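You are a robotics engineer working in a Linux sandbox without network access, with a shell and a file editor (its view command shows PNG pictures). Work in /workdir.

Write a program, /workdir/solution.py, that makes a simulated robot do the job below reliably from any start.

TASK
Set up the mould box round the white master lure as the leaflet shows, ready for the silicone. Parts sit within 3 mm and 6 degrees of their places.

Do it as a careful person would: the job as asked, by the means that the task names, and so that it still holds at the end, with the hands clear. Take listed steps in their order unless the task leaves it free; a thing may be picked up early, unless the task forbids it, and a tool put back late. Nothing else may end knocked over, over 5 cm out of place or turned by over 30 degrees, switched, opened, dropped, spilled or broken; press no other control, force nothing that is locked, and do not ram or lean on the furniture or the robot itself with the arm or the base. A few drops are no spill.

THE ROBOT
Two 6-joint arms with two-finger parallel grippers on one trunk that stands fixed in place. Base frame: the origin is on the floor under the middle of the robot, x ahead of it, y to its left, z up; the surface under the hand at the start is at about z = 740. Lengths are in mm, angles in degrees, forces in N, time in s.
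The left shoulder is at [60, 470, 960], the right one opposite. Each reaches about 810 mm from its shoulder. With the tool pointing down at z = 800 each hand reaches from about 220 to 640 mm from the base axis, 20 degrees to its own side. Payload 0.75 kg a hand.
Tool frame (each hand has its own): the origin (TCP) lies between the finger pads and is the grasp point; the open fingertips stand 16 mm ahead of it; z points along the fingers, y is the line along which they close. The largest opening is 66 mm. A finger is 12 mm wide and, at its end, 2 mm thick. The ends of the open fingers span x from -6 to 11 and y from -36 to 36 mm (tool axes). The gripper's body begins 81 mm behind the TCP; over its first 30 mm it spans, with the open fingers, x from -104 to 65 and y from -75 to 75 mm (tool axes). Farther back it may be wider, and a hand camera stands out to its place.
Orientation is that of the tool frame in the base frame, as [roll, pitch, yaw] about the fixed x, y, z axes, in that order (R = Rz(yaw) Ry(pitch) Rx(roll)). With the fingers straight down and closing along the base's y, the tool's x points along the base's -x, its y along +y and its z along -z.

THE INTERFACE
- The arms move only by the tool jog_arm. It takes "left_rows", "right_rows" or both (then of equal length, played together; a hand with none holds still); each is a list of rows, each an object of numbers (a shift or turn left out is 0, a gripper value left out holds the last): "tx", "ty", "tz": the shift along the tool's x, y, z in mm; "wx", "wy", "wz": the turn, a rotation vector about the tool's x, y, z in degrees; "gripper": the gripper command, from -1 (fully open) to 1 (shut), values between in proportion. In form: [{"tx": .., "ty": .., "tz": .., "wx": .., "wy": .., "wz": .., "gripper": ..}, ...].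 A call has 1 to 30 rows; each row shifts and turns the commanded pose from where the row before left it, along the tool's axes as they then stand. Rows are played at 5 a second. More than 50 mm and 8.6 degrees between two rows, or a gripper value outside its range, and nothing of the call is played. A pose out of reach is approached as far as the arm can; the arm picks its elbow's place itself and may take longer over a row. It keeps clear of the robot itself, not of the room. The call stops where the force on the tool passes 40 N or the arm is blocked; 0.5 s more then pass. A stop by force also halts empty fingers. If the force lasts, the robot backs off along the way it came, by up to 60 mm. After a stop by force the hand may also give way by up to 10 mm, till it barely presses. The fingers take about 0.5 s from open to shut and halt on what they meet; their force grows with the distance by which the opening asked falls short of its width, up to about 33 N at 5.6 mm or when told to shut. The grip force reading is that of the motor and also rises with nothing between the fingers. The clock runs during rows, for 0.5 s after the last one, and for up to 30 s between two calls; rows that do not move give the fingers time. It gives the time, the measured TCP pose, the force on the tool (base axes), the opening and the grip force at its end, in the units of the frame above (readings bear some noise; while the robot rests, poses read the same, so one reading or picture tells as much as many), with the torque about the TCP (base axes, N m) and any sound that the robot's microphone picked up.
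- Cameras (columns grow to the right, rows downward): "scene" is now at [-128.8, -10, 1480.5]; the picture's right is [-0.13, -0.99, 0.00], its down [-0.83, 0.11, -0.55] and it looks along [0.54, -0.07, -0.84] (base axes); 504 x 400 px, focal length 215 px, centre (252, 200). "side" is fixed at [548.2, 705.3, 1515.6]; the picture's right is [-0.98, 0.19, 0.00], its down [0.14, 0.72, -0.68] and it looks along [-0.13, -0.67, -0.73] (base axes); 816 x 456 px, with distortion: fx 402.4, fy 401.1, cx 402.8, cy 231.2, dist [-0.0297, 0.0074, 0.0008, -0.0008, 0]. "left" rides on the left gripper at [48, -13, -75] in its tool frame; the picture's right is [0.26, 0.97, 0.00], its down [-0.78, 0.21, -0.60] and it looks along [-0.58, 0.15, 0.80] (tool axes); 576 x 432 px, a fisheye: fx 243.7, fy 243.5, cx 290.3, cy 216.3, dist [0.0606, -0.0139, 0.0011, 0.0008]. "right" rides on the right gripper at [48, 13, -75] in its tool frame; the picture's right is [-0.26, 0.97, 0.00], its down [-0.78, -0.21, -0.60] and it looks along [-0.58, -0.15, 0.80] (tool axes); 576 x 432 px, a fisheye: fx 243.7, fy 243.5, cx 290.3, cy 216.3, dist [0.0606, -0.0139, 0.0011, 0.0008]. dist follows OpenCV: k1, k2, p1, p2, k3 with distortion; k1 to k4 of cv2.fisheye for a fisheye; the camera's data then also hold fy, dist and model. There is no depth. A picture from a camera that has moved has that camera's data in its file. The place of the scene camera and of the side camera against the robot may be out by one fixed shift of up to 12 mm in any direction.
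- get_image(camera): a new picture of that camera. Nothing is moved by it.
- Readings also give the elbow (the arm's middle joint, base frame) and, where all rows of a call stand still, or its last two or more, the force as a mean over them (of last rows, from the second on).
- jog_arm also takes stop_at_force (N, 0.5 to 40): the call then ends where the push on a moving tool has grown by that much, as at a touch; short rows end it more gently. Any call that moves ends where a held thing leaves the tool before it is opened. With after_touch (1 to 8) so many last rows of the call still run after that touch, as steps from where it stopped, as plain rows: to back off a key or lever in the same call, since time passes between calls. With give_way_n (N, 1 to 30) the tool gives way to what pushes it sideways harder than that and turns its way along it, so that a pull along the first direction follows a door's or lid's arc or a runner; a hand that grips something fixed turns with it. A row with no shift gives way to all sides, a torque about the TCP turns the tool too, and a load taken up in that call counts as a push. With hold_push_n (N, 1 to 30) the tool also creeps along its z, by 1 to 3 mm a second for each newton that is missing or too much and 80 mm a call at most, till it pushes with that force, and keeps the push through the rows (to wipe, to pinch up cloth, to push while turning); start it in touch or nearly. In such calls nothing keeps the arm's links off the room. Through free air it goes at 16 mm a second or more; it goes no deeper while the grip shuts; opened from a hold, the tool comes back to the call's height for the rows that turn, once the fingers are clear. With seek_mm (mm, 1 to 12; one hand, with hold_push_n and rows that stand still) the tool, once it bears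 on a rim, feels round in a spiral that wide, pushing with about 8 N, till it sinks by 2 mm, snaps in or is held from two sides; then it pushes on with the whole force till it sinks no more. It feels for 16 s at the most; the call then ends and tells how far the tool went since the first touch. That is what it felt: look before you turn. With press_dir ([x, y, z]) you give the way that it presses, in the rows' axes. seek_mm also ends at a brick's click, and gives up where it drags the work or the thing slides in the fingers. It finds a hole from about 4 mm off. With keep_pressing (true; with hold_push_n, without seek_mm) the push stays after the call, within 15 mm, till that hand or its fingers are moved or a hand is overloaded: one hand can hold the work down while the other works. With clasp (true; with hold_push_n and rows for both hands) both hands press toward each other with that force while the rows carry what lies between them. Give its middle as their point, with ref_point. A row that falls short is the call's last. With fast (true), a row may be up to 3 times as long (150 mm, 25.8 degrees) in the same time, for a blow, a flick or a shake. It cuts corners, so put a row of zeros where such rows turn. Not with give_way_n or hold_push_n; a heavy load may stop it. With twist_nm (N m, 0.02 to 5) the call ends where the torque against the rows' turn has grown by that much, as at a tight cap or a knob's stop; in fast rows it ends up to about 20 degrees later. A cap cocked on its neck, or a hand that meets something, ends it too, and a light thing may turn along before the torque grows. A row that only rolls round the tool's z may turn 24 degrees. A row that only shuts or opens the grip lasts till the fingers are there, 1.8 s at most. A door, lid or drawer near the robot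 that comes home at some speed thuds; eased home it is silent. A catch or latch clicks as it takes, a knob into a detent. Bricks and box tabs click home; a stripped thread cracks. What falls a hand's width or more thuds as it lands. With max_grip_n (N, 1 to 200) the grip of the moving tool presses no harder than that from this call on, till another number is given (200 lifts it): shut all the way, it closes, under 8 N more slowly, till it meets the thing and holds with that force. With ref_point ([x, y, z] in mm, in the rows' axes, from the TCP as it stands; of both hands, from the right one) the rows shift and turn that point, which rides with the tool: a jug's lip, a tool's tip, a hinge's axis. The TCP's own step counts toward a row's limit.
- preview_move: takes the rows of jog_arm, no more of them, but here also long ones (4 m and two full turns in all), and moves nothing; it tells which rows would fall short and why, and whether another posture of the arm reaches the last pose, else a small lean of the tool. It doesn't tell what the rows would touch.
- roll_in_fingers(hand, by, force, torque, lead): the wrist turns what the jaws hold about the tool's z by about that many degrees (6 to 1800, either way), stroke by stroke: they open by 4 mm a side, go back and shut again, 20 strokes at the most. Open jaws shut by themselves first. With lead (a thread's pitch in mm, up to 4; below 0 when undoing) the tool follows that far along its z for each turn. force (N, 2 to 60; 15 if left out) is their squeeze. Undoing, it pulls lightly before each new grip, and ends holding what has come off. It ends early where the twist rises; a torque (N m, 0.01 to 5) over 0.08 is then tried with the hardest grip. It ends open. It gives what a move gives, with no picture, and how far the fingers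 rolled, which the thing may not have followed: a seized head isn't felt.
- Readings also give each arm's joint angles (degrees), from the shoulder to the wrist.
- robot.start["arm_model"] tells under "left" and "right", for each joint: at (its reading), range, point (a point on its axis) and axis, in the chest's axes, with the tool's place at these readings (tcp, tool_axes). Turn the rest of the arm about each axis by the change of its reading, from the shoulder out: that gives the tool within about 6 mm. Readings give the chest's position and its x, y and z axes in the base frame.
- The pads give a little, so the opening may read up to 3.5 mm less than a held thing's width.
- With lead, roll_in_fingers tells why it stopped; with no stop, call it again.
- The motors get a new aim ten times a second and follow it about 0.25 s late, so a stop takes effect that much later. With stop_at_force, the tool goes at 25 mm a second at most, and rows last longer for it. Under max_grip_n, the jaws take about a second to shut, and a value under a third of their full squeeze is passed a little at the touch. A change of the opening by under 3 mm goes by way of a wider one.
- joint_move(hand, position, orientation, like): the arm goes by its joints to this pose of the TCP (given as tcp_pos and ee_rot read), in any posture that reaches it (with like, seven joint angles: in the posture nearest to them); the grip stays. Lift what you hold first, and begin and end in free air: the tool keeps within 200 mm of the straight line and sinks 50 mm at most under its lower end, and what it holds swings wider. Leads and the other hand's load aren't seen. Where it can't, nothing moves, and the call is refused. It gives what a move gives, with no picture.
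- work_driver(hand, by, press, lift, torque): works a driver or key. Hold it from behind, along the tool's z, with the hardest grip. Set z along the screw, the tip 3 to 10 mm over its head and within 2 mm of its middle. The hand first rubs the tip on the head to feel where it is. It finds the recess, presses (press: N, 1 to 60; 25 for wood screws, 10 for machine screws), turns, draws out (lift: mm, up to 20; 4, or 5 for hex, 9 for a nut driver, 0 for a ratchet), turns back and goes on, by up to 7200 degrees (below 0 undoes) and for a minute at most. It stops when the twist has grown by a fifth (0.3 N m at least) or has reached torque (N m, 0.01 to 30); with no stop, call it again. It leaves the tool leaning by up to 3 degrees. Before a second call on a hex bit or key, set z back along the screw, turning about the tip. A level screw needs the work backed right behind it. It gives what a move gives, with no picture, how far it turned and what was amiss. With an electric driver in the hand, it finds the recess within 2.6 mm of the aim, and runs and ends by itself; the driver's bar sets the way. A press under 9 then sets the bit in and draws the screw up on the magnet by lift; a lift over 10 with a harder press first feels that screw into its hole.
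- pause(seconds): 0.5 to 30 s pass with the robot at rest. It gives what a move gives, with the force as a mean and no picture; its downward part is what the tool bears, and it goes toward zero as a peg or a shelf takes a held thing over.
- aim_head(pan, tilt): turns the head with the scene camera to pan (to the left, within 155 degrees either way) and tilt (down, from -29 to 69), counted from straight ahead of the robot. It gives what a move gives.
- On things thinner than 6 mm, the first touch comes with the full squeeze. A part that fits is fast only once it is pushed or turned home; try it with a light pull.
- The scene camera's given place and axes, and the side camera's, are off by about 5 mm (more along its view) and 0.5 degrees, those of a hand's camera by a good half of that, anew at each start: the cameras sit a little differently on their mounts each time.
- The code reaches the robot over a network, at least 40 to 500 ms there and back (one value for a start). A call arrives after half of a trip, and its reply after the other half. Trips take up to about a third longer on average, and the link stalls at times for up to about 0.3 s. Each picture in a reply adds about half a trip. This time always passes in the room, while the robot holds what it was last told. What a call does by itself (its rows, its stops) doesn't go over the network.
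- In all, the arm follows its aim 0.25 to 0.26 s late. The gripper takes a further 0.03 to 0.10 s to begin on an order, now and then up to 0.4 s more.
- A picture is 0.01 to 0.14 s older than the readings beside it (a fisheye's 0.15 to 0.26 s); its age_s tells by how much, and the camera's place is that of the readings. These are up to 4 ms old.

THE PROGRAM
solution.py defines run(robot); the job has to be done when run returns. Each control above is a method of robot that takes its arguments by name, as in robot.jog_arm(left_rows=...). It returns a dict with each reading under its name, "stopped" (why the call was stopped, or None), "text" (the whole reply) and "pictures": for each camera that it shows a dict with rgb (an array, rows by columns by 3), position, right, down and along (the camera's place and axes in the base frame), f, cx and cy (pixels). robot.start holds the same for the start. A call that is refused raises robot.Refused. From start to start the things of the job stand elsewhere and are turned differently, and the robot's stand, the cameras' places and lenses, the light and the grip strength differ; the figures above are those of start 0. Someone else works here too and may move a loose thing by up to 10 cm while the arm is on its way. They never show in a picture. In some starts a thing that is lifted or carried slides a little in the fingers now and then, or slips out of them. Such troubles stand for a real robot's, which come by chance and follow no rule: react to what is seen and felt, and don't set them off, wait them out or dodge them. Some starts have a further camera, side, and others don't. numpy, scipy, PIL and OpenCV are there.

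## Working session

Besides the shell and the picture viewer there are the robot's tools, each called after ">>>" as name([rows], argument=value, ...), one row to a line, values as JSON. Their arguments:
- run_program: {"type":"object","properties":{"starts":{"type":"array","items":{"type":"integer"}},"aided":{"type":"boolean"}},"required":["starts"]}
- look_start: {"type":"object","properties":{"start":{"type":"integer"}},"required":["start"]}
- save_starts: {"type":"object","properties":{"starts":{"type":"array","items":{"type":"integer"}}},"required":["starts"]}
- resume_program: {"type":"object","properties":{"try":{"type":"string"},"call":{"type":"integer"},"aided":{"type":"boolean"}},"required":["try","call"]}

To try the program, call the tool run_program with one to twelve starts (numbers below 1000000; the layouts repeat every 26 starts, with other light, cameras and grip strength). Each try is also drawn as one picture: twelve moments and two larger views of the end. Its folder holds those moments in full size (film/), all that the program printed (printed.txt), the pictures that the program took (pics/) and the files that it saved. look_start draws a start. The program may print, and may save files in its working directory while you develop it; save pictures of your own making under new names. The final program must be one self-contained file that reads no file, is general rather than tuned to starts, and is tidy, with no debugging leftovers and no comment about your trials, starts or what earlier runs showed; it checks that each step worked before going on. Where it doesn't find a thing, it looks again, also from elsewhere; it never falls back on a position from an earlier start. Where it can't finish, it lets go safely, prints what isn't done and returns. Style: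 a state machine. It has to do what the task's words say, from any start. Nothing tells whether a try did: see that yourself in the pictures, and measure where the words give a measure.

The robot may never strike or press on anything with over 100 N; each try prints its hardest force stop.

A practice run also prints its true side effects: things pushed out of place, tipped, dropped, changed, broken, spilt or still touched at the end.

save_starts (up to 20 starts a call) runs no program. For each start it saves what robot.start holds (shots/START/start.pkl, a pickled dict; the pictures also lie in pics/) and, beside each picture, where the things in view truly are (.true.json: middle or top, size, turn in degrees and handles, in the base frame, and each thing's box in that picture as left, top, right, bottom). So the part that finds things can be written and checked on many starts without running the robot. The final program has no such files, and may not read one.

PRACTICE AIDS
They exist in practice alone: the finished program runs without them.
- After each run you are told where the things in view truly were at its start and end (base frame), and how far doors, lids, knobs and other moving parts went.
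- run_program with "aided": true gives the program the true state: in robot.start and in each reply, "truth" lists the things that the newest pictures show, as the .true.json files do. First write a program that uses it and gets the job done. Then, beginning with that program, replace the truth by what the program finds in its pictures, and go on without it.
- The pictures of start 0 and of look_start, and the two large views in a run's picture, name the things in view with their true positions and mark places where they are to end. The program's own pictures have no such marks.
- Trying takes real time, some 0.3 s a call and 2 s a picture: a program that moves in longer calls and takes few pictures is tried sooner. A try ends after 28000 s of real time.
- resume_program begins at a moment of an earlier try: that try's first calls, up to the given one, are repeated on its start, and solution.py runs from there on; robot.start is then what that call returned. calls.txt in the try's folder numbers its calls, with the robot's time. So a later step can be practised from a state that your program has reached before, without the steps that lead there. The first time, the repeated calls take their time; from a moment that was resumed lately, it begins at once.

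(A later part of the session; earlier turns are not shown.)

```bash
cd /workdir; cat parts/50_arm.py parts/55_calibration.py
```

```text
# ---------------------------------------------------------------- one arm

ROW_KEYS = ('tx', 'ty', 'tz', 'wx', 'wy', 'wz')
SAG, SAG_PER_LOAD = np.array([0, .1, .27, 0, 0, 0]), np.array([0, .18, 0, 0, 0, 0])
FRICTION, FRICTION_PER_LOAD = np.array([.17, .3, .33, .18, .14, .15]), np.array([0, .13, 0, 0, 0, 0])
BACK_OFF = np.array([.25, .45, .5, .4, .4, .4])
HIGHEST_AIMS, LEAST_ELBOW = np.array([180, 69.8, 180, 180, 180, 180]), 15
FULLY_OPEN, FULL_FORCE = 66., 200


class Setback(Exception):
    """A step did not go as it should."""


def grip_command(opening):
    return float(np.clip(1 - 2 * opening / FULLY_OPEN, -1, 1))


def tool_jacobian(hand, q, point):
    """How a point riding on the tool (mm) and the tool's turn (degrees) follow the joints."""
    _, axes, points = links(hand, q)
    return np.vstack([np.radians(np.cross(axes, point - points)).T, axes.T])


class Arm:
    """An arm with its calibration, its hand camera and the allowance for its joints' friction."""

    def __init__(self, robot, hand):
        self.robot, self.hand = robot, hand
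        self.errors = np.zeros(15)
        self.read(robot.start)
        self.aim, self.sense, self.refused = self.joints.copy(), np.zeros(6), []
        self.sag, self.friction = SAG.copy(), FRICTION.copy()
        self.lens = View(robot.start['pictures'][hand])
        tool = forward(hand, self.joints)
        self.told_mount = pose(tool[:3, :3].T @ self.lens.pose[:3, :3], CAMERA_AT * (1, HANDS[hand], 1))
        self.told_shift = self.lens.eye - (tool @ self.told_mount)[:3, 3]
        self.home = inverse(hand, pose(ry(5) @ DOWN, (300, -470 * HANDS[hand], 960)))
        self.mount, self.tint = self.told_mount.copy(), np.zeros(3)
        self.part, self.width, self.hold, self.gripped = None, 0., None, None

    def read(self, reply):
        """Joint angles that agree best with both the joint and the pose readings."""
        hand = self.hand
        q = np.delete(np.array(reply[hand + '_joint angles'], float), 2)
        T, told = forward(hand, q), Rotation.from_euler('xyz', reply[hand + '_ee_rot'], degrees=True).as_matrix()
        miss = np.r_[reply[hand + '_tcp_pos'] - T[:3, 3], rotvec(told @ T[:3, :3].T)]
        J = tool_jacobian(hand, q, T[:3, 3])
        self.joints = q + np.linalg.solve(J.T @ J + np.eye(6), J.T @ miss)
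        self.opening, self.reply = reply[hand + '_opening'], reply

    def ends(self, errors):
        """The errors of the shoulder's place and of the tool's, as poses before and after the joints."""
        base = shift(shoulder(self.hand))
        return base @ step(errors[6:12]) @ inv(base), shift(errors[12:])

    def tool_at(self, q, errors=None):
        errors = self.errors if errors is None else errors
        before, after = self.ends(errors)
        return before @ forward(self.hand, q + errors[:6]) @ after

    def joints_for(self, T):
        before, after = self.ends(self.errors)
        return inverse(self.hand, inv(before) @ T @ inv(after)) - self.errors[:6]

    @property
    def tool(self):
        return self.tool_at(self.joints)

    @property
    def holding(self):
        return bool(self.part) and self.opening > max(self.width - 8, 1.5)

    def things(self):
        """Shape and pose of the hand and of what it holds."""
        tool = self.tool
        return [(HAND_BODY, tool), *finger_poses(tool, self.opening)] + ([(self.part.kind.shape, tool @ self.hold)] if self.part else [])

    def look(self):
        view = View(self.robot.get_image(camera=self.hand)['pictures'][self.hand])
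        q = inverse(self.hand, shift(-self.told_shift) @ view.pose @ inv(self.told_mount))
        self.joints = self.joints if np.abs(q - self.joints).max() > 3 else q
        view.arm, view.joints, view.opening = self, self.joints, self.opening
        return self.place_view(view)

    def place_view(self, view):
        view.mount, view.pose = self.mount, self.tool_at(view.joints) @ self.mount
        return view

    def imagine(self, tool):
        """A view that tells what the camera would take in with the open hand at that pose."""
        view = copy.copy(self.lens)
        view.arm, view.opening, view.mount, view.pose = self, FULLY_OPEN, self.mount, tool @ self.mount
        return view

    def play(self, aims, opening=None, **options):
        """Leads the joints' aims through the list; returns False if the robot broke the move off."""
        rows, q = [], self.aim
        for goal in np.minimum(aims, HIGHEST_AIMS):
            for count in itertools.count(1):
                tools = [forward(self.hand, q + (goal - q) * i / count) for i in range(count + 1)]
                steps = np.array([gap(a, b) for a, b in zip(tools, tools[1:])])
                if max(norm(steps[:, :3], axis=1).max() / 40, norm(steps[:, 3:], axis=1).max() / 8,
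                       np.abs(goal - q).max() / count / 9) < 1:
                    break
            rows += [dict(zip(ROW_KEYS, s.round(6).tolist())) for s in steps]
            q = goal
        if opening is not None:
            rows[0]['gripper'] = grip_command(opening)
        for first in range(0, len(rows), 30):
            reply = self.robot.jog_arm(**{self.hand + '_rows': rows[first:first + 30]}, **options)
            self.read(reply)
            if reply['stopped'] or 'short by' in reply['text']:
                self.aim, self.sense = self.joints.copy(), np.zeros(6)
                self.refused += [q] * (not reply['stopped'])
                return False
        self.aim = q
        return True

    def lag(self, q, sense):
        """How far the joints come to rest from their aims after moving in the given senses."""
        load = gravity_load(self.hand, q)[1]
        return self.sag + SAG_PER_LOAD * load - sense * (self.friction + FRICTION_PER_LOAD * load)

    def learn(self, miss):
        """Moves down teach the sag of all joints, moves up the shoulder's friction."""
        miss = np.clip(miss, -.8, .8)
        lesson = miss * (.25 + .6 * miss ** 2 / (miss ** 2 + .12))
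        if self.sense[1] < 0:
            lesson = lesson * np.eye(6)[1] / 2
            self.friction = np.clip(self.friction + lesson, FRICTION - .7, FRICTION + .7)
        self.sag = np.clip(self.sag + lesson, SAG - 1.2, SAG + 1.2)

    def follow(self, waypoints, rest=1, free=True, **options):
        """Takes the joints themselves through the waypoints, aiming past each by its friction."""
        if waypoints[-1][1] > HIGHEST_AIMS[1] + .8 or waypoints[-1][2] < LEAST_ELBOW:
            raise Setback('the place is out of reach')
        q, sense, aims = self.joints, self.sense, []
        moving = np.abs(np.array(waypoints) - q).max(0) > .07
        for goal in waypoints:
            turned = np.where(np.abs(goal - q) > .02, np.sign(goal - q), sense) * moving
            if np.abs(self.lag(q, turned) - self.lag(q, sense)).max() > .5:
                aims.append(q - self.lag(q, turned * .85))
            aims.append(goal - self.lag(goal, turned))
            q, sense = goal, turned
        done = self.play(aims + aims[-1:] * rest, **options)
        if done:
            self.sense = sense
            self.learn(free * moving * (aims[-1] < HIGHEST_AIMS) * (self.joints - q))
        return done

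    def poise(self, tool, **options):
        """Comes to rest at a pose with each joint last turning as it will on the way down from there."""
        goal = self.joints_for(tool)
        back = goal - np.where(self.joints_for(shift(0, 0, -5) @ tool) - goal < -.02, -1, 1) * BACK_OFF
        return self.follow([back, back, goal], **options)

    def slide(self, tool, **options):
        """Takes the tool straight to a pose."""
        start = self.tool
        way = gap(start, tool)
        count = 1 + int(max(norm(way[:3]) / 12, norm(way[3:]) / 6))
        return self.follow([self.joints_for(start @ step(way * (i + 1) / count)) for i in range(count)], **options)

    def grip(self, opening, force=FULL_FORCE):
        if abs(opening - self.opening) > 1.5:
            self.play([self.aim] * 3, opening, max_grip_n=force)

    def settle(self, q):
        """Goes by the joints to a posture, after which the aim is known again."""
        T = forward(self.hand, q)
        self.read(self.robot.joint_move(hand=self.hand, position=T[:3, 3].tolist(), like=np.insert(q, 2, 0).tolist(),
                                        orientation=Rotation.from_matrix(T[:3, :3]).as_euler('xyz', degrees=True).tolist()))
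        self.aim, self.sense = q.copy(), np.zeros(6)


# ---------------------------------------------------------------- calibration

def calibrate_mount(arm, views):
    """Finds where the camera sits on the hand from the open fingers that it sees."""
    fixed = [copy.copy(view) for view in views]
    for view in fixed:
        view.arm, view.pose = None, arm.told_mount
    spread = spread_about(np.eye(4), arm.told_mount, (2.5, 2.5, 2.5, .15, .15, .2))
    match = locate(finger_outline(views[0].opening), np.eye(4), fixed, spread, tries=3)
    if match.score > .6:
        arm.mount = inv(match.pose) @ arm.told_mount


class Calibration:
    """Adjusts the arms' errors and the places of flat landmarks together, to fit all sightings of them."""

    ARM_PRIOR = np.repeat([3, 3, 1.5, .3, .5], 3)
    LANDMARK_PRIOR = np.array([25, 25, 8.])
    NOISE = np.diag([.4, .4, .4, .1, .1, .1]) ** 2

    def __init__(self, arms, landmarks):
        self.arms, self.landmarks, self.sightings = list(arms), dict(landmarks), []
        self.prior = np.r_[np.tile(self.ARM_PRIOR, 2), np.tile(self.LANDMARK_PRIOR, len(landmarks))]
        self.values, self.covariance, self.support = np.zeros(len(self.prior)), np.diag(self.prior ** 2), 0.
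        self.adopt()

    def adopt(self):
        for i, arm in enumerate(self.arms):
            arm.errors = self.values[15 * i:15 * i + 15]

    def columns(self, name):
        first = 30 + 3 * list(self.landmarks).index(name)
        return slice(first, first + 3)

    def pose_of(self, name):
        x, y, yaw = self.values[self.columns(name)]
        return nudge(self.landmarks[name], np.array([x, y, 0, 0, 0, yaw]))

    def slopes(self, arm, joints, name):
        """How the landmark seems to step aside, in its own axes, with each of the unknowns."""
        T, J, first = self.pose_of(name), np.zeros((6, len(self.values))), 15 * self.arms.index(arm)
        J[:, first:first + 6] = tool_jacobian(arm.hand, joints + arm.errors[:6], T[:3, 3])
        J[:, first + 6:first + 12] = np.eye(6)
        J[:3, first + 9:first + 12] = np.radians(np.cross(np.eye(3), T[:3, 3] - shoulder(arm.hand))).T
        J[:3, first + 12:first + 15] = arm.tool_at(joints)[:3, :3]
        J[:, self.columns(name)] = -np.eye(6)[:, [0, 1, 5]]
        return np.kron(np.eye(2), T[:3, :3].T) @ J

    def spread(self, view, name):
        J = self.slopes(view.arm, view.joints, name)
        return np.linalg.cholesky(J @ self.covariance @ J.T + 4 * self.NOISE)

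    def add(self, view, name, match):
        doubt = 2 * np.linalg.inv(match.information + 1e-4 * np.eye(6)) + self.NOISE
        self.sightings.append((view.arm, view.joints, name, inv(view.tool) @ match.pose, np.linalg.inv(doubt)))
        for _ in range(3):
            self.adjust()

    def adjust(self):
        H, slope = np.diag(self.prior ** -2), self.values / self.prior ** 2
        for arm, joints, name, seen, weight in self.sightings:
            miss, J = gap(self.pose_of(name), arm.tool_at(joints) @ seen), self.slopes(arm, joints, name)
            weight = weight / np.sqrt(1 + miss @ weight @ miss / 12)
            H, slope = H + J.T @ weight @ J, slope + J.T @ weight @ miss
        self.covariance = np.linalg.inv(H)
        self.values = self.values - self.covariance @ slope
        self.adopt()

    def sight(self, view, name):
        """Looks for a landmark in a view and learns from it if it is plainly there."""
        walls = [(KINDS[kind].shape, self.pose_of('walls board') @ T) for kind, T in RACK]
        match = locate(LANDMARKS[name], self.pose_of(name), [view.arm.place_view(view)], self.spread(view, name), walls, tries=2)
        plain = match.count > 80 and match.score > .55
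        if plain:
            self.add(view, name, match)
            self.support += match.count * (match.score - .5)
        return plain

    def take_in(self, views):
        """Learns from the views, beginning with those that show the most of a landmark from the nearest."""
        def share(pair):
            view, name = pair
            T = self.pose_of(name)
            seen = Edges(view.arm.place_view(view), LANDMARKS[name], T, most=2000).count / len(LANDMARKS[name].creases)
            return seen / norm(view.eye - T[:3, 3]) * (2 if name == 'plate' else 1) * (seen > .2)

        pairs = sorted(filter(share, itertools.product(views, LANDMARKS)), key=share, reverse=True)
        for _ in range(2):
            pairs = [pair for pair in pairs if not self.sight(*pair)]
        return self
```

```bash
cd /workdir; cat parts/57_finder.py
```

```text
# ---------------------------------------------------------------- finding things

def table_tint(views):
    """The colour that a camera gives to the grey table."""
    points = np.array(list(itertools.product(range(300, 700, 12), range(-600, 460, 12), [TABLE])))
    tints = []
    for view in views:
        seen = view.colours(view.project(points[view.sees(points, grow=4)])[None])[0]
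        seen = seen[seen[:, 2] > np.percentile(seen[:, 2], 90) - .35]
        tints.append(np.median(seen[seen[:, 1] < np.percentile(seen[:, 1], 30) + .06], 0))
    return np.median(tints, 0)


def blurred(image, millimetres):
    return cv2.GaussianBlur(image, (0, 0), millimetres / Overhead.PITCH)


def paleness(red, yellow, light):
    around = cv2.morphologyEx(blurred(light, 2), cv2.MORPH_OPEN, np.ones((35, 35), np.uint8))
    return ramp(light - around, .06, .25) * ramp(-yellow, -.16, -.08)


def glint(red, yellow, light):
    detail = np.abs(light - blurred(light, 3))
    return ramp(blurred(detail * ramp(-yellow, -.3, -.15), 3), .01, .09)


STAINS = {
    'plate': lambda red, yellow, light: ramp(-red - yellow, .02, .14) * ramp(-light, 0, .3) * ramp(red - yellow, -.2, -.1),
    'wood': lambda red, yellow, light: ramp(yellow, .08, .17) * ramp(red, .04, .1),
    'bed': lambda red, yellow, light: ramp(yellow - red, .22, .36) * ramp(-red, .1, .2),
    'wedge': lambda red, yellow, light: ramp(red - .8 * yellow, .28, .5),
    'peg': lambda red, yellow, light: ramp(yellow - 1.5 * red, .1, .28) * ramp(yellow, .3, .55) * ramp(red, -.05, .05),
    'wall': lambda red, yellow, light: ramp(red, .3, .42) * ramp(yellow - .6 * red, -.05, .08) * ramp(red - .55 * yellow, 0, .1),
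    'print': lambda red, yellow, light: ramp(np.abs(light - blurred(light, 18)), .04, .16),
    'lure': paleness, 'post': glint}


class Overhead:
    """Views laid flat on a level plane, leaving out where they show the given things."""

    PITCH = 1.5

    def __init__(self, views, low, high, z, things=()):
        xs, ys = (np.arange(a, b, self.PITCH) for a, b in zip(low, high))
        self.points = np.stack(np.meshgrid(xs, ys, [z], indexing='ij'), -1)[:, :, 0]
        self.layers, coarse = [], self.points[1::3, 1::3]
        for view in views:
            sight = coarse - view.eye
            ground = view.eye + sight * (view.eye[2] - TABLE - 1) / (view.eye[2] - z)
            seen = view.sees(ground.reshape(-1, 3), things, 3).reshape(coarse.shape[:2])
            weight = seen * (view.eye[2] - z) / norm(sight, axis=-1) ** 3 * 1e5
            if weight.max() > .3:
                pixels = cv2.resize(view.project(coarse), None, fx=3, fy=3)[:len(xs), :len(ys)]
                weight = cv2.resize(weight, None, fx=3, fy=3)[:len(xs), :len(ys)]
                self.layers.append(((view.colours(pixels) - view.arm.tint).astype(np.float32), weight.astype(np.float32) ** 2))
        self.points = self.points[:3 * coarse.shape[0], :3 * coarse.shape[1]]

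    def stain(self, name):
        """How much each spot looks like the named stuff, the nearer views counting more."""
        total, weights = np.zeros((2, *self.points.shape[:2]), np.float32)
        for colours, weight in self.layers:
            total += weight * STAINS[name](*np.moveaxis(colours, -1, 0))
            weights += weight
        return total / (weights + .02)

    def peaks(self, name, outline, yaws, count, least, allowed=1):
        """The places and turns at which an outline best takes in the stain."""
        stain, size = self.stain(name), int(norm(outline, axis=1).max() / self.PITCH) + 10
        merit, best_yaw = np.zeros((2, *stain.shape), np.float32)
        for yaw in yaws:
            inside = np.zeros((2 * size + 1, 2 * size + 1), np.float32)
            cv2.fillPoly(inside, [np.round(outline @ rz(yaw)[1::-1, :2].T / self.PITCH + size).astype(np.int32)], 1)
            around = cv2.dilate(inside, np.ones((15, 15), np.uint8)) - inside
            fit = cv2.filter2D(stain, -1, inside / inside.sum() - .5 * around / around.sum(), borderType=cv2.BORDER_CONSTANT) * allowed
            best_yaw[fit > merit], merit = yaw, np.maximum(fit, merit)
        found = []
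        while len(found) < count and merit.max() > least:
            at = np.unravel_index(merit.argmax(), merit.shape)
            found.append(Match(pose(rz(best_yaw[at]), self.points[at]), score=merit[at]))
            near = np.abs(apply(inv(found[-1].pose), self.points)[..., :2]) < 1.3 * np.abs(outline).max(0) + 5
            merit[near.all(-1)] = 0
        return found


WORKSPACE = np.array([(225., -720), (870, 560)])


def rough_landmarks(views):
    """First guesses at the plate and the two boards."""
    overhead = Overhead(views, (270, -650), (720, 500), BOARD + 5)
    plates = overhead.peaks('plate', rectangle(135, 60), range(0, 180, 5), 1, .05)
    boards = overhead.peaks('wood', rectangle(145, 120), range(-40, 41, 4), 2, .3)
    if len(plates) + len(boards) < 3:
        raise Setback('the plate and the two boards were not all seen')
    walls = overhead.stain('wall')
    boards.sort(key=lambda board: walls[norm(overhead.points - board.pose[:3, 3], axis=-1) < 120].mean())
    return {name: pose(peak.pose[:3, :3], (*peak.pose[:2, 3], z)) for name, peak, z in zip(
        LANDMARKS, plates + boards, (TABLE + PLATE_TOP, BOARD, BOARD))}


def nearest_views(views, point, count, blockers=()):
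    seeing = [view for view in views if view.sees((point + np.r_[np.eye(3), -np.eye(3)] * 6), blockers).mean() > .6]
    return sorted(seeing, key=lambda view: norm(view.eye - point))[:count]


def merit(match):
    return match.score * match.count / (match.count + 15)


def best_match(shape, guesses, views, sigmas, blockers=(), finalists=3):
    """Fits a shape from each guess roughly, and the most promising of them exactly."""
    rough = [search(shape, T, views, upright_spread(T, sigmas), blockers, (1, .4), 400) for T in guesses]
    best = sorted(rough, key=lambda m: -m.score)[:finalists]
    return max((locate(shape, m.pose, views, upright_spread(m.pose, np.array(sigmas) * .5), blockers) for m in best), key=merit)


def find_surroundings(scene, views):
    """Adds the table with the wall at its right end, and the leaflet that stands behind the plate."""
    blockers = scene.things(['room', 'leaflet'])
    corners = [shift(x, y, TABLE) for x in range(220, 400, 50) for y in range(-770, -580, 50)]
    scene.fixtures['room'] = ROOM, best_match(ROOM, corners, views, (20, 20, 0, 0, 0, .7), blockers).pose
    behind = scene.pose_of('plate')[:2, 3] + np.array([(80, -450), (450, 450)])
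    for peak in Overhead(views, *behind, BOARD, blockers).peaks('print', rectangle(50, LEAFLET_HALF), range(-24, 25, 4), 1, .02):
        feet = [shift(0, 0, TABLE - BOARD) @ peak.pose @ shift(x, y, 0) for x in (-90, -70, -50) for y in (-25, 25)]
        facing = sorted(views, key=lambda view: -Edges(view, LEAFLET, feet[2]).count)[:6]
        scene.fixtures['leaflet'] = LEAFLET, best_match(LEAFLET, feet, facing, (10, 20, 0, 0, 0, 4), blockers, 4).pose


def find_plate(scene, views):
    """Looks for the plate all over the table."""
    for peak in Overhead(views, *WORKSPACE, BOARD + 10).peaks('plate', rectangle(135, 60), range(0, 180, 5), 1, .03):
        guesses = [pose(peak.pose[:3, :3] @ R, (*peak.pose[:2, 3], TABLE + PLATE_TOP)) for R in turns(2)]
        T = min(guesses, key=lambda T: angle(T[:3, 0], scene.pose_of('plate')[:3, 0]))
        scene.move('plate', best_match(PLATE, [T] * 4, views, (8, 8, 0, 0, 0, 3)).pose)


def follow_board(scene, name, view):
    """Brings a board and the parts on it up to date from a view; tells whether it was plainly seen."""
    shape, T = scene.fixtures[name]
    match = locate(shape, T, [view], upright_spread(T, (4, 4, .5, .2, .2, 1.5)), scene.things([name]), 3)
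    plain = match.score > .5 and match.count > 60
    if plain:
        scene.move(name, T @ step(gap(T, match.pose) * FLAT))
    return plain


Look = collections.namedtuple('Look', 'stain height outline yaws attitudes fallen', defaults=[()])
HALF_TURN = range(0, 180, 6)
LOOKS = {'bed': [Look('bed', 18, rectangle(100, 29), HALF_TURN, turns(2))],
         'lure': [Look('lure', 12, circle(1) * (72, 17), HALF_TURN, turns(2), BELLY_UP)],
         'wedge': [Look('wedge', 12, circle(11), [0], turns(12) + [R @ rx(s * 100) for R in turns(8) for s in (1, -1)])],
         'peg': [Look('peg', 13, circle(5), [0], turns(1) + [R @ ry(90) for R in turns(10)])],
         'post': [Look('post', 58, circle(12), [0], turns(16)[:4]), Look('post', 17, rectangle(31, 11), HALF_TURN, [ry(90)])],
         'long wall': [Look('wall', 40, rectangle(97, 8), HALF_TURN, turns(1)), Look('wall', 8, rectangle(97, 25), HALF_TURN, [rx(90)])],
         'short wall': [Look('wall', 40, rectangle(26, 8), HALF_TURN, turns(1)), Look('wall', 8, rectangle(26, 25), HALF_TURN, [rx(90)])]}
LABEL = Shape([block((-141, -112), (-46, 46), (-9, 1))])


def rest_on(ground, kind, T):
    """The pose let down onto the ground, and whether the ground is level under it."""
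    points = apply(T, kind.cloud)
    floors = np.maximum(ground.floor(points), TABLE)
    return shift(0, 0, floors.mean() - points[:, 2].min()) @ T, np.ptp(floors) < 1


def fit_resting(scene, kind, guesses, views, doubt, but=()):
    """The best fit of a part that rests near one of the guessed poses."""
    blockers = scene.things(but)
    ground = Obstacles(blockers)
    rested = [rest_on(ground, kind, T) for T in guesses]
    views = nearest_views(views, rested[0][0][:3, 3] + 3 * Z, 4, blockers)
    if not views:
        return Match(guesses[0])
    turn = min(12, 80 * doubt / kind.shape.radius)
    lean = 0 if all(level for _, level in rested) else 4
    match = best_match(kind.shape, [T for T, _ in rested], views, (doubt, doubt, .5 + lean, .5 + lean, .5 + lean, turn), blockers)
    T, level = rest_on(ground, kind, match.pose)
    if level:
        upright = max(np.r_[np.eye(3), -np.eye(3)] @ T[:3, :3].T, key=lambda axis: axis[2])
        T = rest_on(ground, kind, pose(turn_onto(upright, Z) @ T[:3, :3], T[:3, 3]))[0]
    lean = (2 if kind.name == 'lure' else .3) if level else 5
    return locate(kind.shape, T if level else match.pose, views, upright_spread(T, (2, 2, .6 if level else 2, lean, lean, 3)), blockers)


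def refit(scene, part, views, doubt):
    """A closer fit of a part that is already known."""
    kind, blockers = part.kind, scene.things([part])
    lean = 2 if kind.name == 'lure' else .5
    sigmas = (doubt, doubt, .8, lean, lean, min(8, 60 * doubt / kind.shape.radius))
    near = locate(kind.shape, part.pose, views, upright_spread(part.pose, sigmas), blockers, 3)
    around = [shift(x, y, 0) @ near.pose for radius in (1.5, 3) for x, y in circle(radius * doubt, count=int(4 * radius))]
    far = best_match(kind.shape, around, views, sigmas, blockers, 4)
    return far if merit(far) > merit(near) + .05 else near


def candidates(scene, kind, look, views, count, on_plate):
    """Where the pictures have a part's colour and outline, on the table or else on the plate."""
    if on_plate:
        corners = apply(scene.pose_of('plate'), PLATE.corners)[:, :2]
        known = [(part.kind.shape, part.pose) for part in scene.parts if LOOKS[part.kind.name][0].stain == look.stain]
        overhead = Overhead(views, corners.min(0) - 60, corners.max(0) + 60, TABLE + 2 * PLATE_TOP + 6 + look.height, known)
        return overhead.peaks(look.stain, look.outline, look.yaws, count, .08)
    known = scene.things(['room', *LANDMARKS] + [part for part in scene.parts if part.kind.wall and look.stain == 'post'])
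    if look.stain in ('lure', 'post'):
        known += [scene.fixtures['plate']] + [(LABEL, scene.pose_of(name)) for name in ('parts board', 'walls board')]
    overhead = Overhead(views, *WORKSPACE, TABLE + look.height, known)
    floors = Obstacles([scene.fixtures['room']]).floor(overhead.points.reshape(-1, 3))
    on_table = (floors.round() == TABLE).reshape(overhead.points.shape[:2]).astype(np.uint8)
    return overhead.peaks(look.stain, look.outline, look.yaws, count, .08, cv2.erode(on_table, np.ones((9, 9), np.uint8)))


def find_parts(scene, kind, views, count, on_plate=(False,)):
    """Matches for up to so many parts of a kind that the scene does not hold yet, the best first."""
    matches = []
    for look, where in itertools.product(LOOKS[kind.name], on_plate):
        for peak in candidates(scene, kind, look, views, count + 2, where):
            for attitudes in [look.attitudes] + [look.fallen] * bool(look.fallen and kind in scene.dropped):
                matches.append(fit_resting(scene, kind, [peak.pose @ pose(R) for R in attitudes], views, 4))
                matches[-1].score *= min(1, .5 + 1.5 * peak.score)
    found, known = [], [(kind.shape, part.pose) for part in scene.parts if part.kind is kind]
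    for match in sorted(matches, key=lambda m: -m.score):
        taken = known + [(kind.shape, other.pose) for other in found]
        if match.score > .42 and not (taken and Obstacles(taken).distance(apply(match.pose, kind.cloud * .6)).min() < 0):
            found.append(match)
    return found[:count]


def relocate(scene, part, views, doubt):
    """A closer fit of a known part; where that is poor, the part is sought afresh round its place, in any attitude."""
    match = refit(scene, part, views, doubt)
    if match.score < .7:
        rest = copy.copy(scene)
        rest.parts = [other for other in scene.parts if other is not part]
        for other in find_parts(rest, part.kind, views, 2, (False, True)):
            if norm(other.pose[:3, 3] - part.pose[:3, 3]) < 60 and merit(other) > merit(match) + .08:
                return other
    return match
```

```bash
cd /workdir; cat parts/60_planner.py
```

```text
# ---------------------------------------------------------------- planning

CRUISE = 835.
EXTRA_LEG = 5.
TAKING, LEAVING = (16, 10, 6), (10, 7, 4.5)


class Stop(collections.namedtuple('Stop', 'arm pose grip askew width opening')):
    """A part's pose with the grip on it and the step by which the open fingers are askew to that."""

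    @property
    def tool(self):
        return self.pose @ self.grip @ at_tip(self.askew)


def drawn_back(arm, tools):
    """The two poses by which a hand leaves a meeting with the other: back along its fingers, then off to its own side."""
    back = tools @ shift(0, 0, -RISE)
    return back, shift(0, -80 * HANDS[arm.hand], 0) @ back


def awkwardness(arm, tools, slack=0.):
    q, room = arm.joints_for(tools), from_robot(tools)
    allowed = np.all([room > 3] + [np.abs(q - refused).max(-1) > 10 for refused in arm.refused], 0)
    return np.where(allowed, strain(q, slack) + 3 * ramp(-room, -20, -3), np.inf)


def posture_costs(arm, kind, tools, widths, floor):
    """What speaks against each tool pose, apart from the things round it."""
    low = np.array([(x, s * y, z, r) for s in (1, -1) for x, y, z, r in (
        (-1.2, 2, 16, 0), (9, 2, 16, 0), (17.5, 30, -51, 10), (-27, 9, -57, 0))] + [(50, 0, -88, 18), (-88, 0, -108, 18)])
    above = (tools[..., 2, :3] @ low[:, :3].T + tools[..., 2, 3:] - low[:, 3]).min(-1) - np.abs(tools[..., 2, 1]) * widths / 2 - floor
    lean = np.degrees(np.arccos(np.clip(-tools[..., 2, 2], -1, 1)))
    pitched = at_tip(np.r_[0, 0, 0, 0, -kind.pitch, 0])
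    awkward = np.maximum(awkwardness(arm, tools), awkwardness(arm, shift(0, 0, kind.rise) @ tools @ pitched, 5))
    return np.where(above > -.6, awkward + (lean / 40) ** 2, np.inf)


def elbow_room(obstacles, arm, tool, width, margins):
    """The best opening with which to come down to, or go up from, a grip, and the cost of its tightness."""
    way = [shift(0, 0, z) @ tool for z in (0, 6, 14, 28, RISE)]
    body = obstacles.from_body(arm.hand, way[::2])
    if body < 3:
        return width, np.inf
    closed, options = obstacles.from_fingers(way[:1], width), []
    for margin in margins:
        opening = min(FULLY_OPEN, width + margin)
        room = min(closed, obstacles.from_fingers(way, opening))
        options.append(((max(4 - room, 0) / 2.2) ** 2 + (margins[0] - margin) / 8 if room > -.7 else np.inf, opening))
        if room >= min(4, closed):
            break
    cost, opening = min(options)
    return opening, cost + (max(14 - body, 0) / 7) ** 2


class Station:
    """Poses at which a part may be taken or left, with the cost of each arm, symmetry and grip there."""

    def __init__(self, kind, poses, arms, obstacles, margins, held=None, skews=None):
        self.kind, self.poses, self.arms, self.obstacles, self.margins = kind, np.array(poses), arms, obstacles, margins
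        self.lift = shift(0, 0, kind.drop * (margins is LEAVING))
        self.grips, self.widths = (kind.grips, kind.widths) if held is None else (held.grip[None], np.array([held.width]))
        self.skews = np.zeros((len(poses), 3)) if skews is None else np.array(skews)
        holds = kind.symmetries[:, None] @ self.grips @ shift(TIP)
        self.costs = np.zeros((len(arms), len(poses), *holds.shape[:2]), np.float32)
        for some in (slice(first, first + 40) for first in range(0, len(poses), 40)):
            floors = (self.poses[some, 2, :3] @ kind.cloud.T + self.poses[some, 2, 3:]).min(1)[:, None, None]
            tips = self.lift @ self.poses[some, None, None] @ holds
            tips[..., :3, :3] = np.array([rot(w) for w in self.skews[some]])[:, None, None] @ tips[..., :3, :3]
            for a, arm in enumerate(arms):
                self.costs[a, some] = posture_costs(arm, kind, tips @ shift(-TIP), self.widths, floors)
        self.costs += (norm(self.skews, axis=1) / 7 + 3 * self.skews.any(1))[:, None, None]
        self.best, self.stops = self.costs.min(2), {}

    def stop(self, a, k, g):
        """The stop for these choices; None if it had yet to be checked for room, which may have changed its cost."""
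        s = self.costs[a, k, :, g].argmin()
        if (a, k, s, g) in self.stops:
            return self.stops[a, k, s, g]
        T, skew = self.poses[k] @ self.kind.symmetries[s], np.radians(norm(self.skews[k]))
        width = self.widths[g] / np.cos(skew) + 10 * np.tan(skew)
        stop = Stop(self.arms[a], T, self.grips[g], np.r_[0, 0, 0, self.skews[k] @ (T @ self.grips[g])[:3, :3]], self.widths[g], None)
        opening, cost = elbow_room(self.obstacles, stop.arm, self.lift @ stop.tool, width, self.margins)
        self.stops[a, k, s, g] = stop._replace(opening=opening)
        self.costs[a, k, s, g] += cost if opening > width + 3 else np.inf
        self.best[a, k, g] = self.costs[a, k, :, g].min()
        return None

    def cheapest(self):
        while self.best.size and np.isfinite(self.best.min()):
            found = self.stop(*np.unravel_index(self.best.argmin(), self.best.shape))
            if found:
                return found
        return None

    def options(self, arm):
        """The cost and the best stop for each grip that the arm can use here."""
        a, found = self.arms.index(arm), []
        for g, grip_cost in enumerate(self.kind.grip_costs):
            stop = None
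            while not stop and np.isfinite(self.best[a, :, g].min()):
                stop = self.stop(a, self.best[a, :, g].argmin(), g)
            found += [(self.best[a, :, g].min() + grip_cost, stop)] * bool(stop)
        return found


def taking_station(scene, arms, part, but=()):
    kind, lying = part.kind, abs(part.pose[2, 2]) < .5
    skews = [Z * skew for skew in kind.skews if lying or kind.name != 'post' or abs(skew) < 20]
    skews += [part.pose[:3, 0] * roll for roll in kind.rolls[1:]]
    return Station(kind, [part.pose] * len(skews), arms, Obstacles(scene.things([part, *but])), TAKING, skews=skews)


def free_spots(scene, part, count=1200):
    """Poses on bare, level ground in which the part stands upright, or lies as it does now."""
    kind, ground, found = part.kind, Obstacles(scene.things([part])), []
    for R in [np.eye(3)] + [part.pose[:3, :3]] * int(abs(part.pose[2, 2]) < .5):
        cloud = kind.cloud @ R.T
        foot = np.vstack([cloud[:, :2] + 14 * unit(cloud[:, :2]), cloud[::3, :2], cloud[::3, :2] / 2, (0, 0)])
        xy = np.r_[RNG.uniform((260, -200), (600, 200), (3 * count, 2)), RNG.uniform((260, -520), (660, 460), (2 * count, 2))]
        spots = np.array([pose(rz(RNG.uniform(0, 360)), (x, y, 0)) for x, y in RNG.permutation(xy)])
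        points = (foot @ spots[:, :2, :2].transpose(0, 2, 1) + spots[:, None, :2, 3]).reshape(-1, 2)
        floors = ground.floor(points).reshape(len(spots), -1)
        level = (np.ptp(floors, axis=1) < .5) & np.isin(floors[:, 0].round(), (TABLE, BOARD))
        for other in (other for other in scene.parts if other is not part):
            at = np.einsum('nij,ni->nj', spots[:, :2, :2], other.pose[:2, 3] - spots[:, :2, 3])
            level &= (np.abs(at) > np.abs(cloud[:, :2]).max(0) + 24).any(1)
        spots[:, 2, 3] = floors[:, 0] - cloud[:, 2].min()
        found += list(spots[level][:max(150, 2 * count * 105 // (len(kind.symmetries) * len(kind.grips)))] @ pose(R))
    return found


def cheapest_chain(start, seat, spots=None):
    """The cost and the stops of the best way to the seat, by up to two spots where the part is set down between."""
    grip_costs = start.kind.grip_costs
    while True:
        held, rested = [start.best.min(1) + grip_costs], []
        for _ in range(2 if spots and len(spots.poses) else 0):
            rested.append((held[-1][:, None] + spots.best).min((0, 2)) + EXTRA_LEG)
            held.append((rested[-1][:, None] + spots.best).min(1) + grip_costs)
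        totals = np.array(held) + seat.best.min(1)
        if not np.isfinite(totals.min()):
            return np.inf, []
        legs, a, g = np.unravel_index(totals.argmin(), totals.shape)
        chain = [(seat, a, seat.best[a, :, g].argmin(), g)]
        for leg in reversed(range(legs)):
            k = (rested[leg] + spots.best[a, :, g]).argmin()
            chain.append((spots, a, k, g))
            a, g = np.unravel_index((held[leg] + spots.best[:, k]).argmin(), held[leg].shape)
            chain.append((spots, a, k, g))
        chain.append((start, a, start.best[a, :, g].argmin(), g))
        stops = [station.stop(a, k, g) for station, a, k, g in reversed(chain)]
        if all(stops):
            return totals.min(), stops


def pairing_costs(kind, gives, takes):
    """The cost of each grip of one hand with each symmetry and grip of the other; infinite where the hands would meet."""
    def balls(stops, symmetries):
        sets = [(stop.grip, hand_balls(stop.width + 12)) for _, stop in stops]
        return np.array([[apply(S @ grip, b[:, :3]) for grip, b in sets] for S in symmetries], np.float32)

    radii, theirs = hand_balls(0)[:, 3], balls(takes, kind.symmetries)
    room = np.array([(cdist(theirs.reshape(-1, 3), own) - radii).min(1).reshape(theirs.shape[:3]) - radii
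                     for own in balls(gives, [np.eye(4)])[0]]).min(3)
    costs = np.array([cost for cost, _ in gives])[:, None, None] + [cost for cost, _ in takes]
    return np.where(room > 3, costs + 2 * ramp(-room, -20, -3), np.inf)


def meeting_poses(grips, count=300):
    """Poses in the air for a part with the left and the right hand on it, each wrist toward its own side."""
    left, right = (apply(grip, (0, 0, -WRIST_TO_TCP)) for grip in grips)
    across = unit(left - right)
    up = unit(np.cross(np.cross(across, left + right), across))
    R = Rotation.from_rotvec(RNG.normal(size=(count, 3)) * (20, 25, 25), degrees=True).as_matrix()
    poses = np.tile(np.eye(4), (count, 1, 1))
    poses[:, :3, :3] = R @ np.array([np.cross(across, up), across, up])
    poses[:, :3, 3] = RNG.uniform((330, -100, 860), (500, 100, 980), (count, 3))
    return poses


def plan_hand_over(scene, part, gives, taker, seat):
    """How the part is best passed to the other hand: the cost, the giver's choice, and both hands' stops in the air."""
    kind, giver = part.kind, gives[0][1].arm
    takes = seat.options(taker)
    if not takes and seat.options(giver):
        relays = [(cost, Stop(taker, None, grip, None, width, None)) for cost, grip, width in zip(kind.grip_costs, kind.grips, kind.widths)]
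        takes = [(cost + EXTRA_LEG, stop) for cost, (_, stop) in zip(pairing_costs(kind, relays, seat.options(giver)).min((1, 2)), relays)]
    best, obstacles = (np.inf, None, None, None), Obstacles(scene.things([part]))
    costs = pairing_costs(kind, gives, takes) if takes else np.zeros(0)
    for flat in np.argsort(costs, axis=None)[:400]:
        i, s, j = np.unravel_index(flat, costs.shape)
        if not costs[i, s, j] < best[0] - 1:
            break
        give, take, S = gives[i][1], takes[j][1], kind.symmetries[s]
        grips = {giver: give.grip, taker: S @ take.grip}
        poses = meeting_poses([grips[arm] for arm in seat.arms])
        awkward = sum(awkwardness(arm, tools) / 3 for arm, grip in grips.items() for tools in (poses @ grip, *drawn_back(arm, poses @ grip)))
        awkward[(poses[:, 2, :3] @ kind.cloud.T).min(1) + poses[:, 2, 3] < CRUISE] = np.inf
        T, cost = poses[awkward.argmin()], costs[i, s, j] + awkward.min()
        if cost < best[0] and min(obstacles.from_body(arm.hand, [T @ grip]) for arm, grip in grips.items()) > 20:
            best = cost, give, *(Stop(arm, at, stop.grip, np.zeros(6), stop.width, min(FULLY_OPEN, stop.width + 14))
                                 for arm, at, stop in ((giver, T, give), (taker, T @ S, take)))
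    return best


Errand = collections.namedtuple('Errand', 'part place take spot passed')


def plan_detour(scene, arms, part, place, start, seat, limit):
    """A way for a part that no hand takes straight to its seat at less than the limit: by the table or from hand to hand."""
    if not part.kind.wall:
        spots = Station(part.kind, free_spots(scene, part), arms, start.obstacles, TAKING[:2])
        stops = cheapest_chain(start, seat, spots)[1]
        if stops:
            return Errand(part, place, stops[0], stops[1].pose if len(stops) > 2 else None, False)
    ways = [plan_hand_over(scene, part, start.options(giver), taker, seat) for giver, taker in (arms, arms[::-1]) if start.options(giver)]
    cost, take, _, _ = min(ways, key=lambda way: way[0], default=(np.inf,) * 4)
    return Errand(part, place, take, None, True) if cost + EXTRA_LEG < limit else None


def plan(scene, arms, parts, places):
    """Shares out the parts among the places; gives the errand to do first."""
    starts = [taking_station(scene, arms, part) for part in parts]
    around = Obstacles(scene.things(parts if len(parts) == 1 else ()))
    seats = [Station(place.kind, scene.seats(place), arms, around, LEAVING) for place in places]
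    chains = [[cheapest_chain(start, seat) for seat in seats] for start in starts]
    costs = np.array([[min(cost, 2 * EXTRA_LEG + 4) for cost, _ in row] for row in chains])
    for i, j in sorted(zip(*linear_sum_assignment(costs)), key=lambda pair: -costs[pair]):
        cost, stops = chains[i][j]
        errand = cost > EXTRA_LEG + 1 and plan_detour(scene, arms, parts[i], places[j], starts[i], seats[j], cost)
        if errand or stops:
            return errand or Errand(parts[i], places[j], stops[0], None, False)
    return None


def plan_clearing(scene, arms, part):
    """A loose neighbour that keeps the hands from a part, with the errand that takes it well out of the way."""
    loose = sorted((other for other in scene.parts if not other.place), key=lambda other: norm(other.pose[:3, 3] - part.pose[:3, 3]))
    for other in loose[1:4] * (not taking_station(scene, arms, part).cheapest()):
        if taking_station(scene, arms, part, [other]).cheapest():
            busy = np.array([thing.pose[:3, 3] for thing in scene.parts])
            spots = sorted(free_spots(scene, other), key=lambda T: -norm(busy - T[:3, 3], axis=1).min())
            start = taking_station(scene, arms, other)
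            stops = cheapest_chain(start, Station(other.kind, spots[:len(spots) // 3], arms, start.obstacles, TAKING[:2]))[1]
            if stops:
                return Errand(other, None, stops[0], stops[1].pose, False)
    return None


def carried_points(arm):
    tips = [TIP + (x, y, 0) for x in (-5, 5) for y in (-35, 35)]
    return np.vstack([tips, apply(arm.hold, arm.part.kind.cloud)]) if arm.part else np.array(tips)


def raised(arm, q, height):
    """The posture straight above q in which all that the hand carries is at least so high."""
    T = arm.tool_at(q)
    lift = height - apply(T, carried_points(arm))[:, 2].min()
    if lift < 3:
        return q
    q = arm.joints_for(shift(0, 0, lift) @ T)
    stretch = max(24 - q[2], 0)
    return np.clip(q + stretch * np.array([0, -.5, 1, 0, -.5, 0]), (-170, -90, 0, -170, 14, -172), (170, 90, 160, 170, 112, 172))


def way_room(obstacles, arm, postures):
    """The least distance from anything that the hand keeps on its way through the postures."""
    tools = [arm.tool_at(a + (b - a) * share) for a, b in zip(postures, postures[1:])
             for share in np.linspace(0, 1, 2 + int(np.abs(b - a).max() / 2.5))]
    carried = obstacles.distance(np.vstack([apply(T, carried_points(arm)) for T in tools])).min()
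    return min(carried, obstacles.from_fingers(tools, arm.opening), obstacles.from_body(arm.hand, tools), from_robot(np.array(tools)).min() + 18)


def route(things, arm, goal):
    """Joint waypoints that lead over all the things to the goal."""
    obstacles, ways = Obstacles(things), []
    ends = min(way_room(obstacles, arm, [q, q]) for q in (arm.joints, goal))
    far = norm(arm.tool_at(goal)[:3, 3] - arm.tool[:3, 3]) > 40 or np.abs(goal - arm.joints).max() > 12
    for detour, height in itertools.product((0, .5, 1), (0, CRUISE, CRUISE + 40, CRUISE + 90)[int(far):]):
        first, last = raised(arm, arm.joints, height), raised(arm, goal, height)
        middle = raised(arm, (first + last) / 2 * (1 - detour) + detour * np.r_[(first + last)[0] / 2, arm.home[1:3], (first + last)[3:] / 2], height)
        way = [first, *[middle] * (detour > 0), last, last, goal]
        room = way_room(obstacles, arm, [arm.joints] + way)
        crossing = way_room(obstacles, arm, way[:-1])
        if room > min(8, ends - 1.5) and crossing > (18 if far else min(8, ends - 1.5)):
            return way
        ways.append((min(room + 8, crossing), way))
    room, way = max(ways, key=lambda option: option[0])
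    if room < 4:
        raise Setback('there is no clear way for the arm')
    return way


def viewpoint(scene, arms, points, distances, but=(), facing=None, count=3000):
    """The arm and posture that show the most of the points, from the nearest; if they face a way, from that side."""
    options = []
    for arm in arms:
        leans = Rotation.from_rotvec(RNG.normal(size=(count, 3)) * (20, 20, 0), degrees=True)
        tools = np.tile(np.eye(4), (count, 1, 1))
        tools[:, :3, :3] = (leans * Rotation.from_rotvec(RNG.uniform(-180, 180, (count, 1)) * Z, degrees=True)).as_matrix() @ DOWN
        ahead = np.c_[np.full(count, 30 if facing is None else -15), np.zeros(count), RNG.uniform(*distances, count) - 75]
        tools[:, :3, 3] = RNG.choice(points, count) - np.einsum('nij,nj->ni', tools[:, :3, :3], ahead)
        costs = awkwardness(arm, tools)
        if facing is not None:
            costs += 8 * ramp(np.einsum('nij,nj->ni', tools[:, :3, :3], unit(ahead - CAMERA_AT)) @ facing, -.85, -.55)
        options += [(arm, tools[i], costs[i]) for i in np.flatnonzero(costs < (2 if facing is None else 5))[:120]]

    def gain(option, blockers=()):
        arm, tool, cost = option
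        view = arm.imagine(tool)
        near = np.minimum(1.2 * distances[0] / norm(points - view.eye, axis=1), 1) ** 2
        return (view.sees(points, blockers, 2) * near).sum() / (1 + .15 * cost)

    obstacles = Obstacles(scene.things())
    clear = (o for o in sorted(options, key=gain, reverse=True)
             if min(obstacles.from_fingers([o[1]], FULLY_OPEN), obstacles.from_body(o[0].hand, [o[1]])) > 20)
    best = max(itertools.islice(clear, 12), key=lambda o: gain(o, scene.things(but)), default=None)
    return best and best[:2]
```

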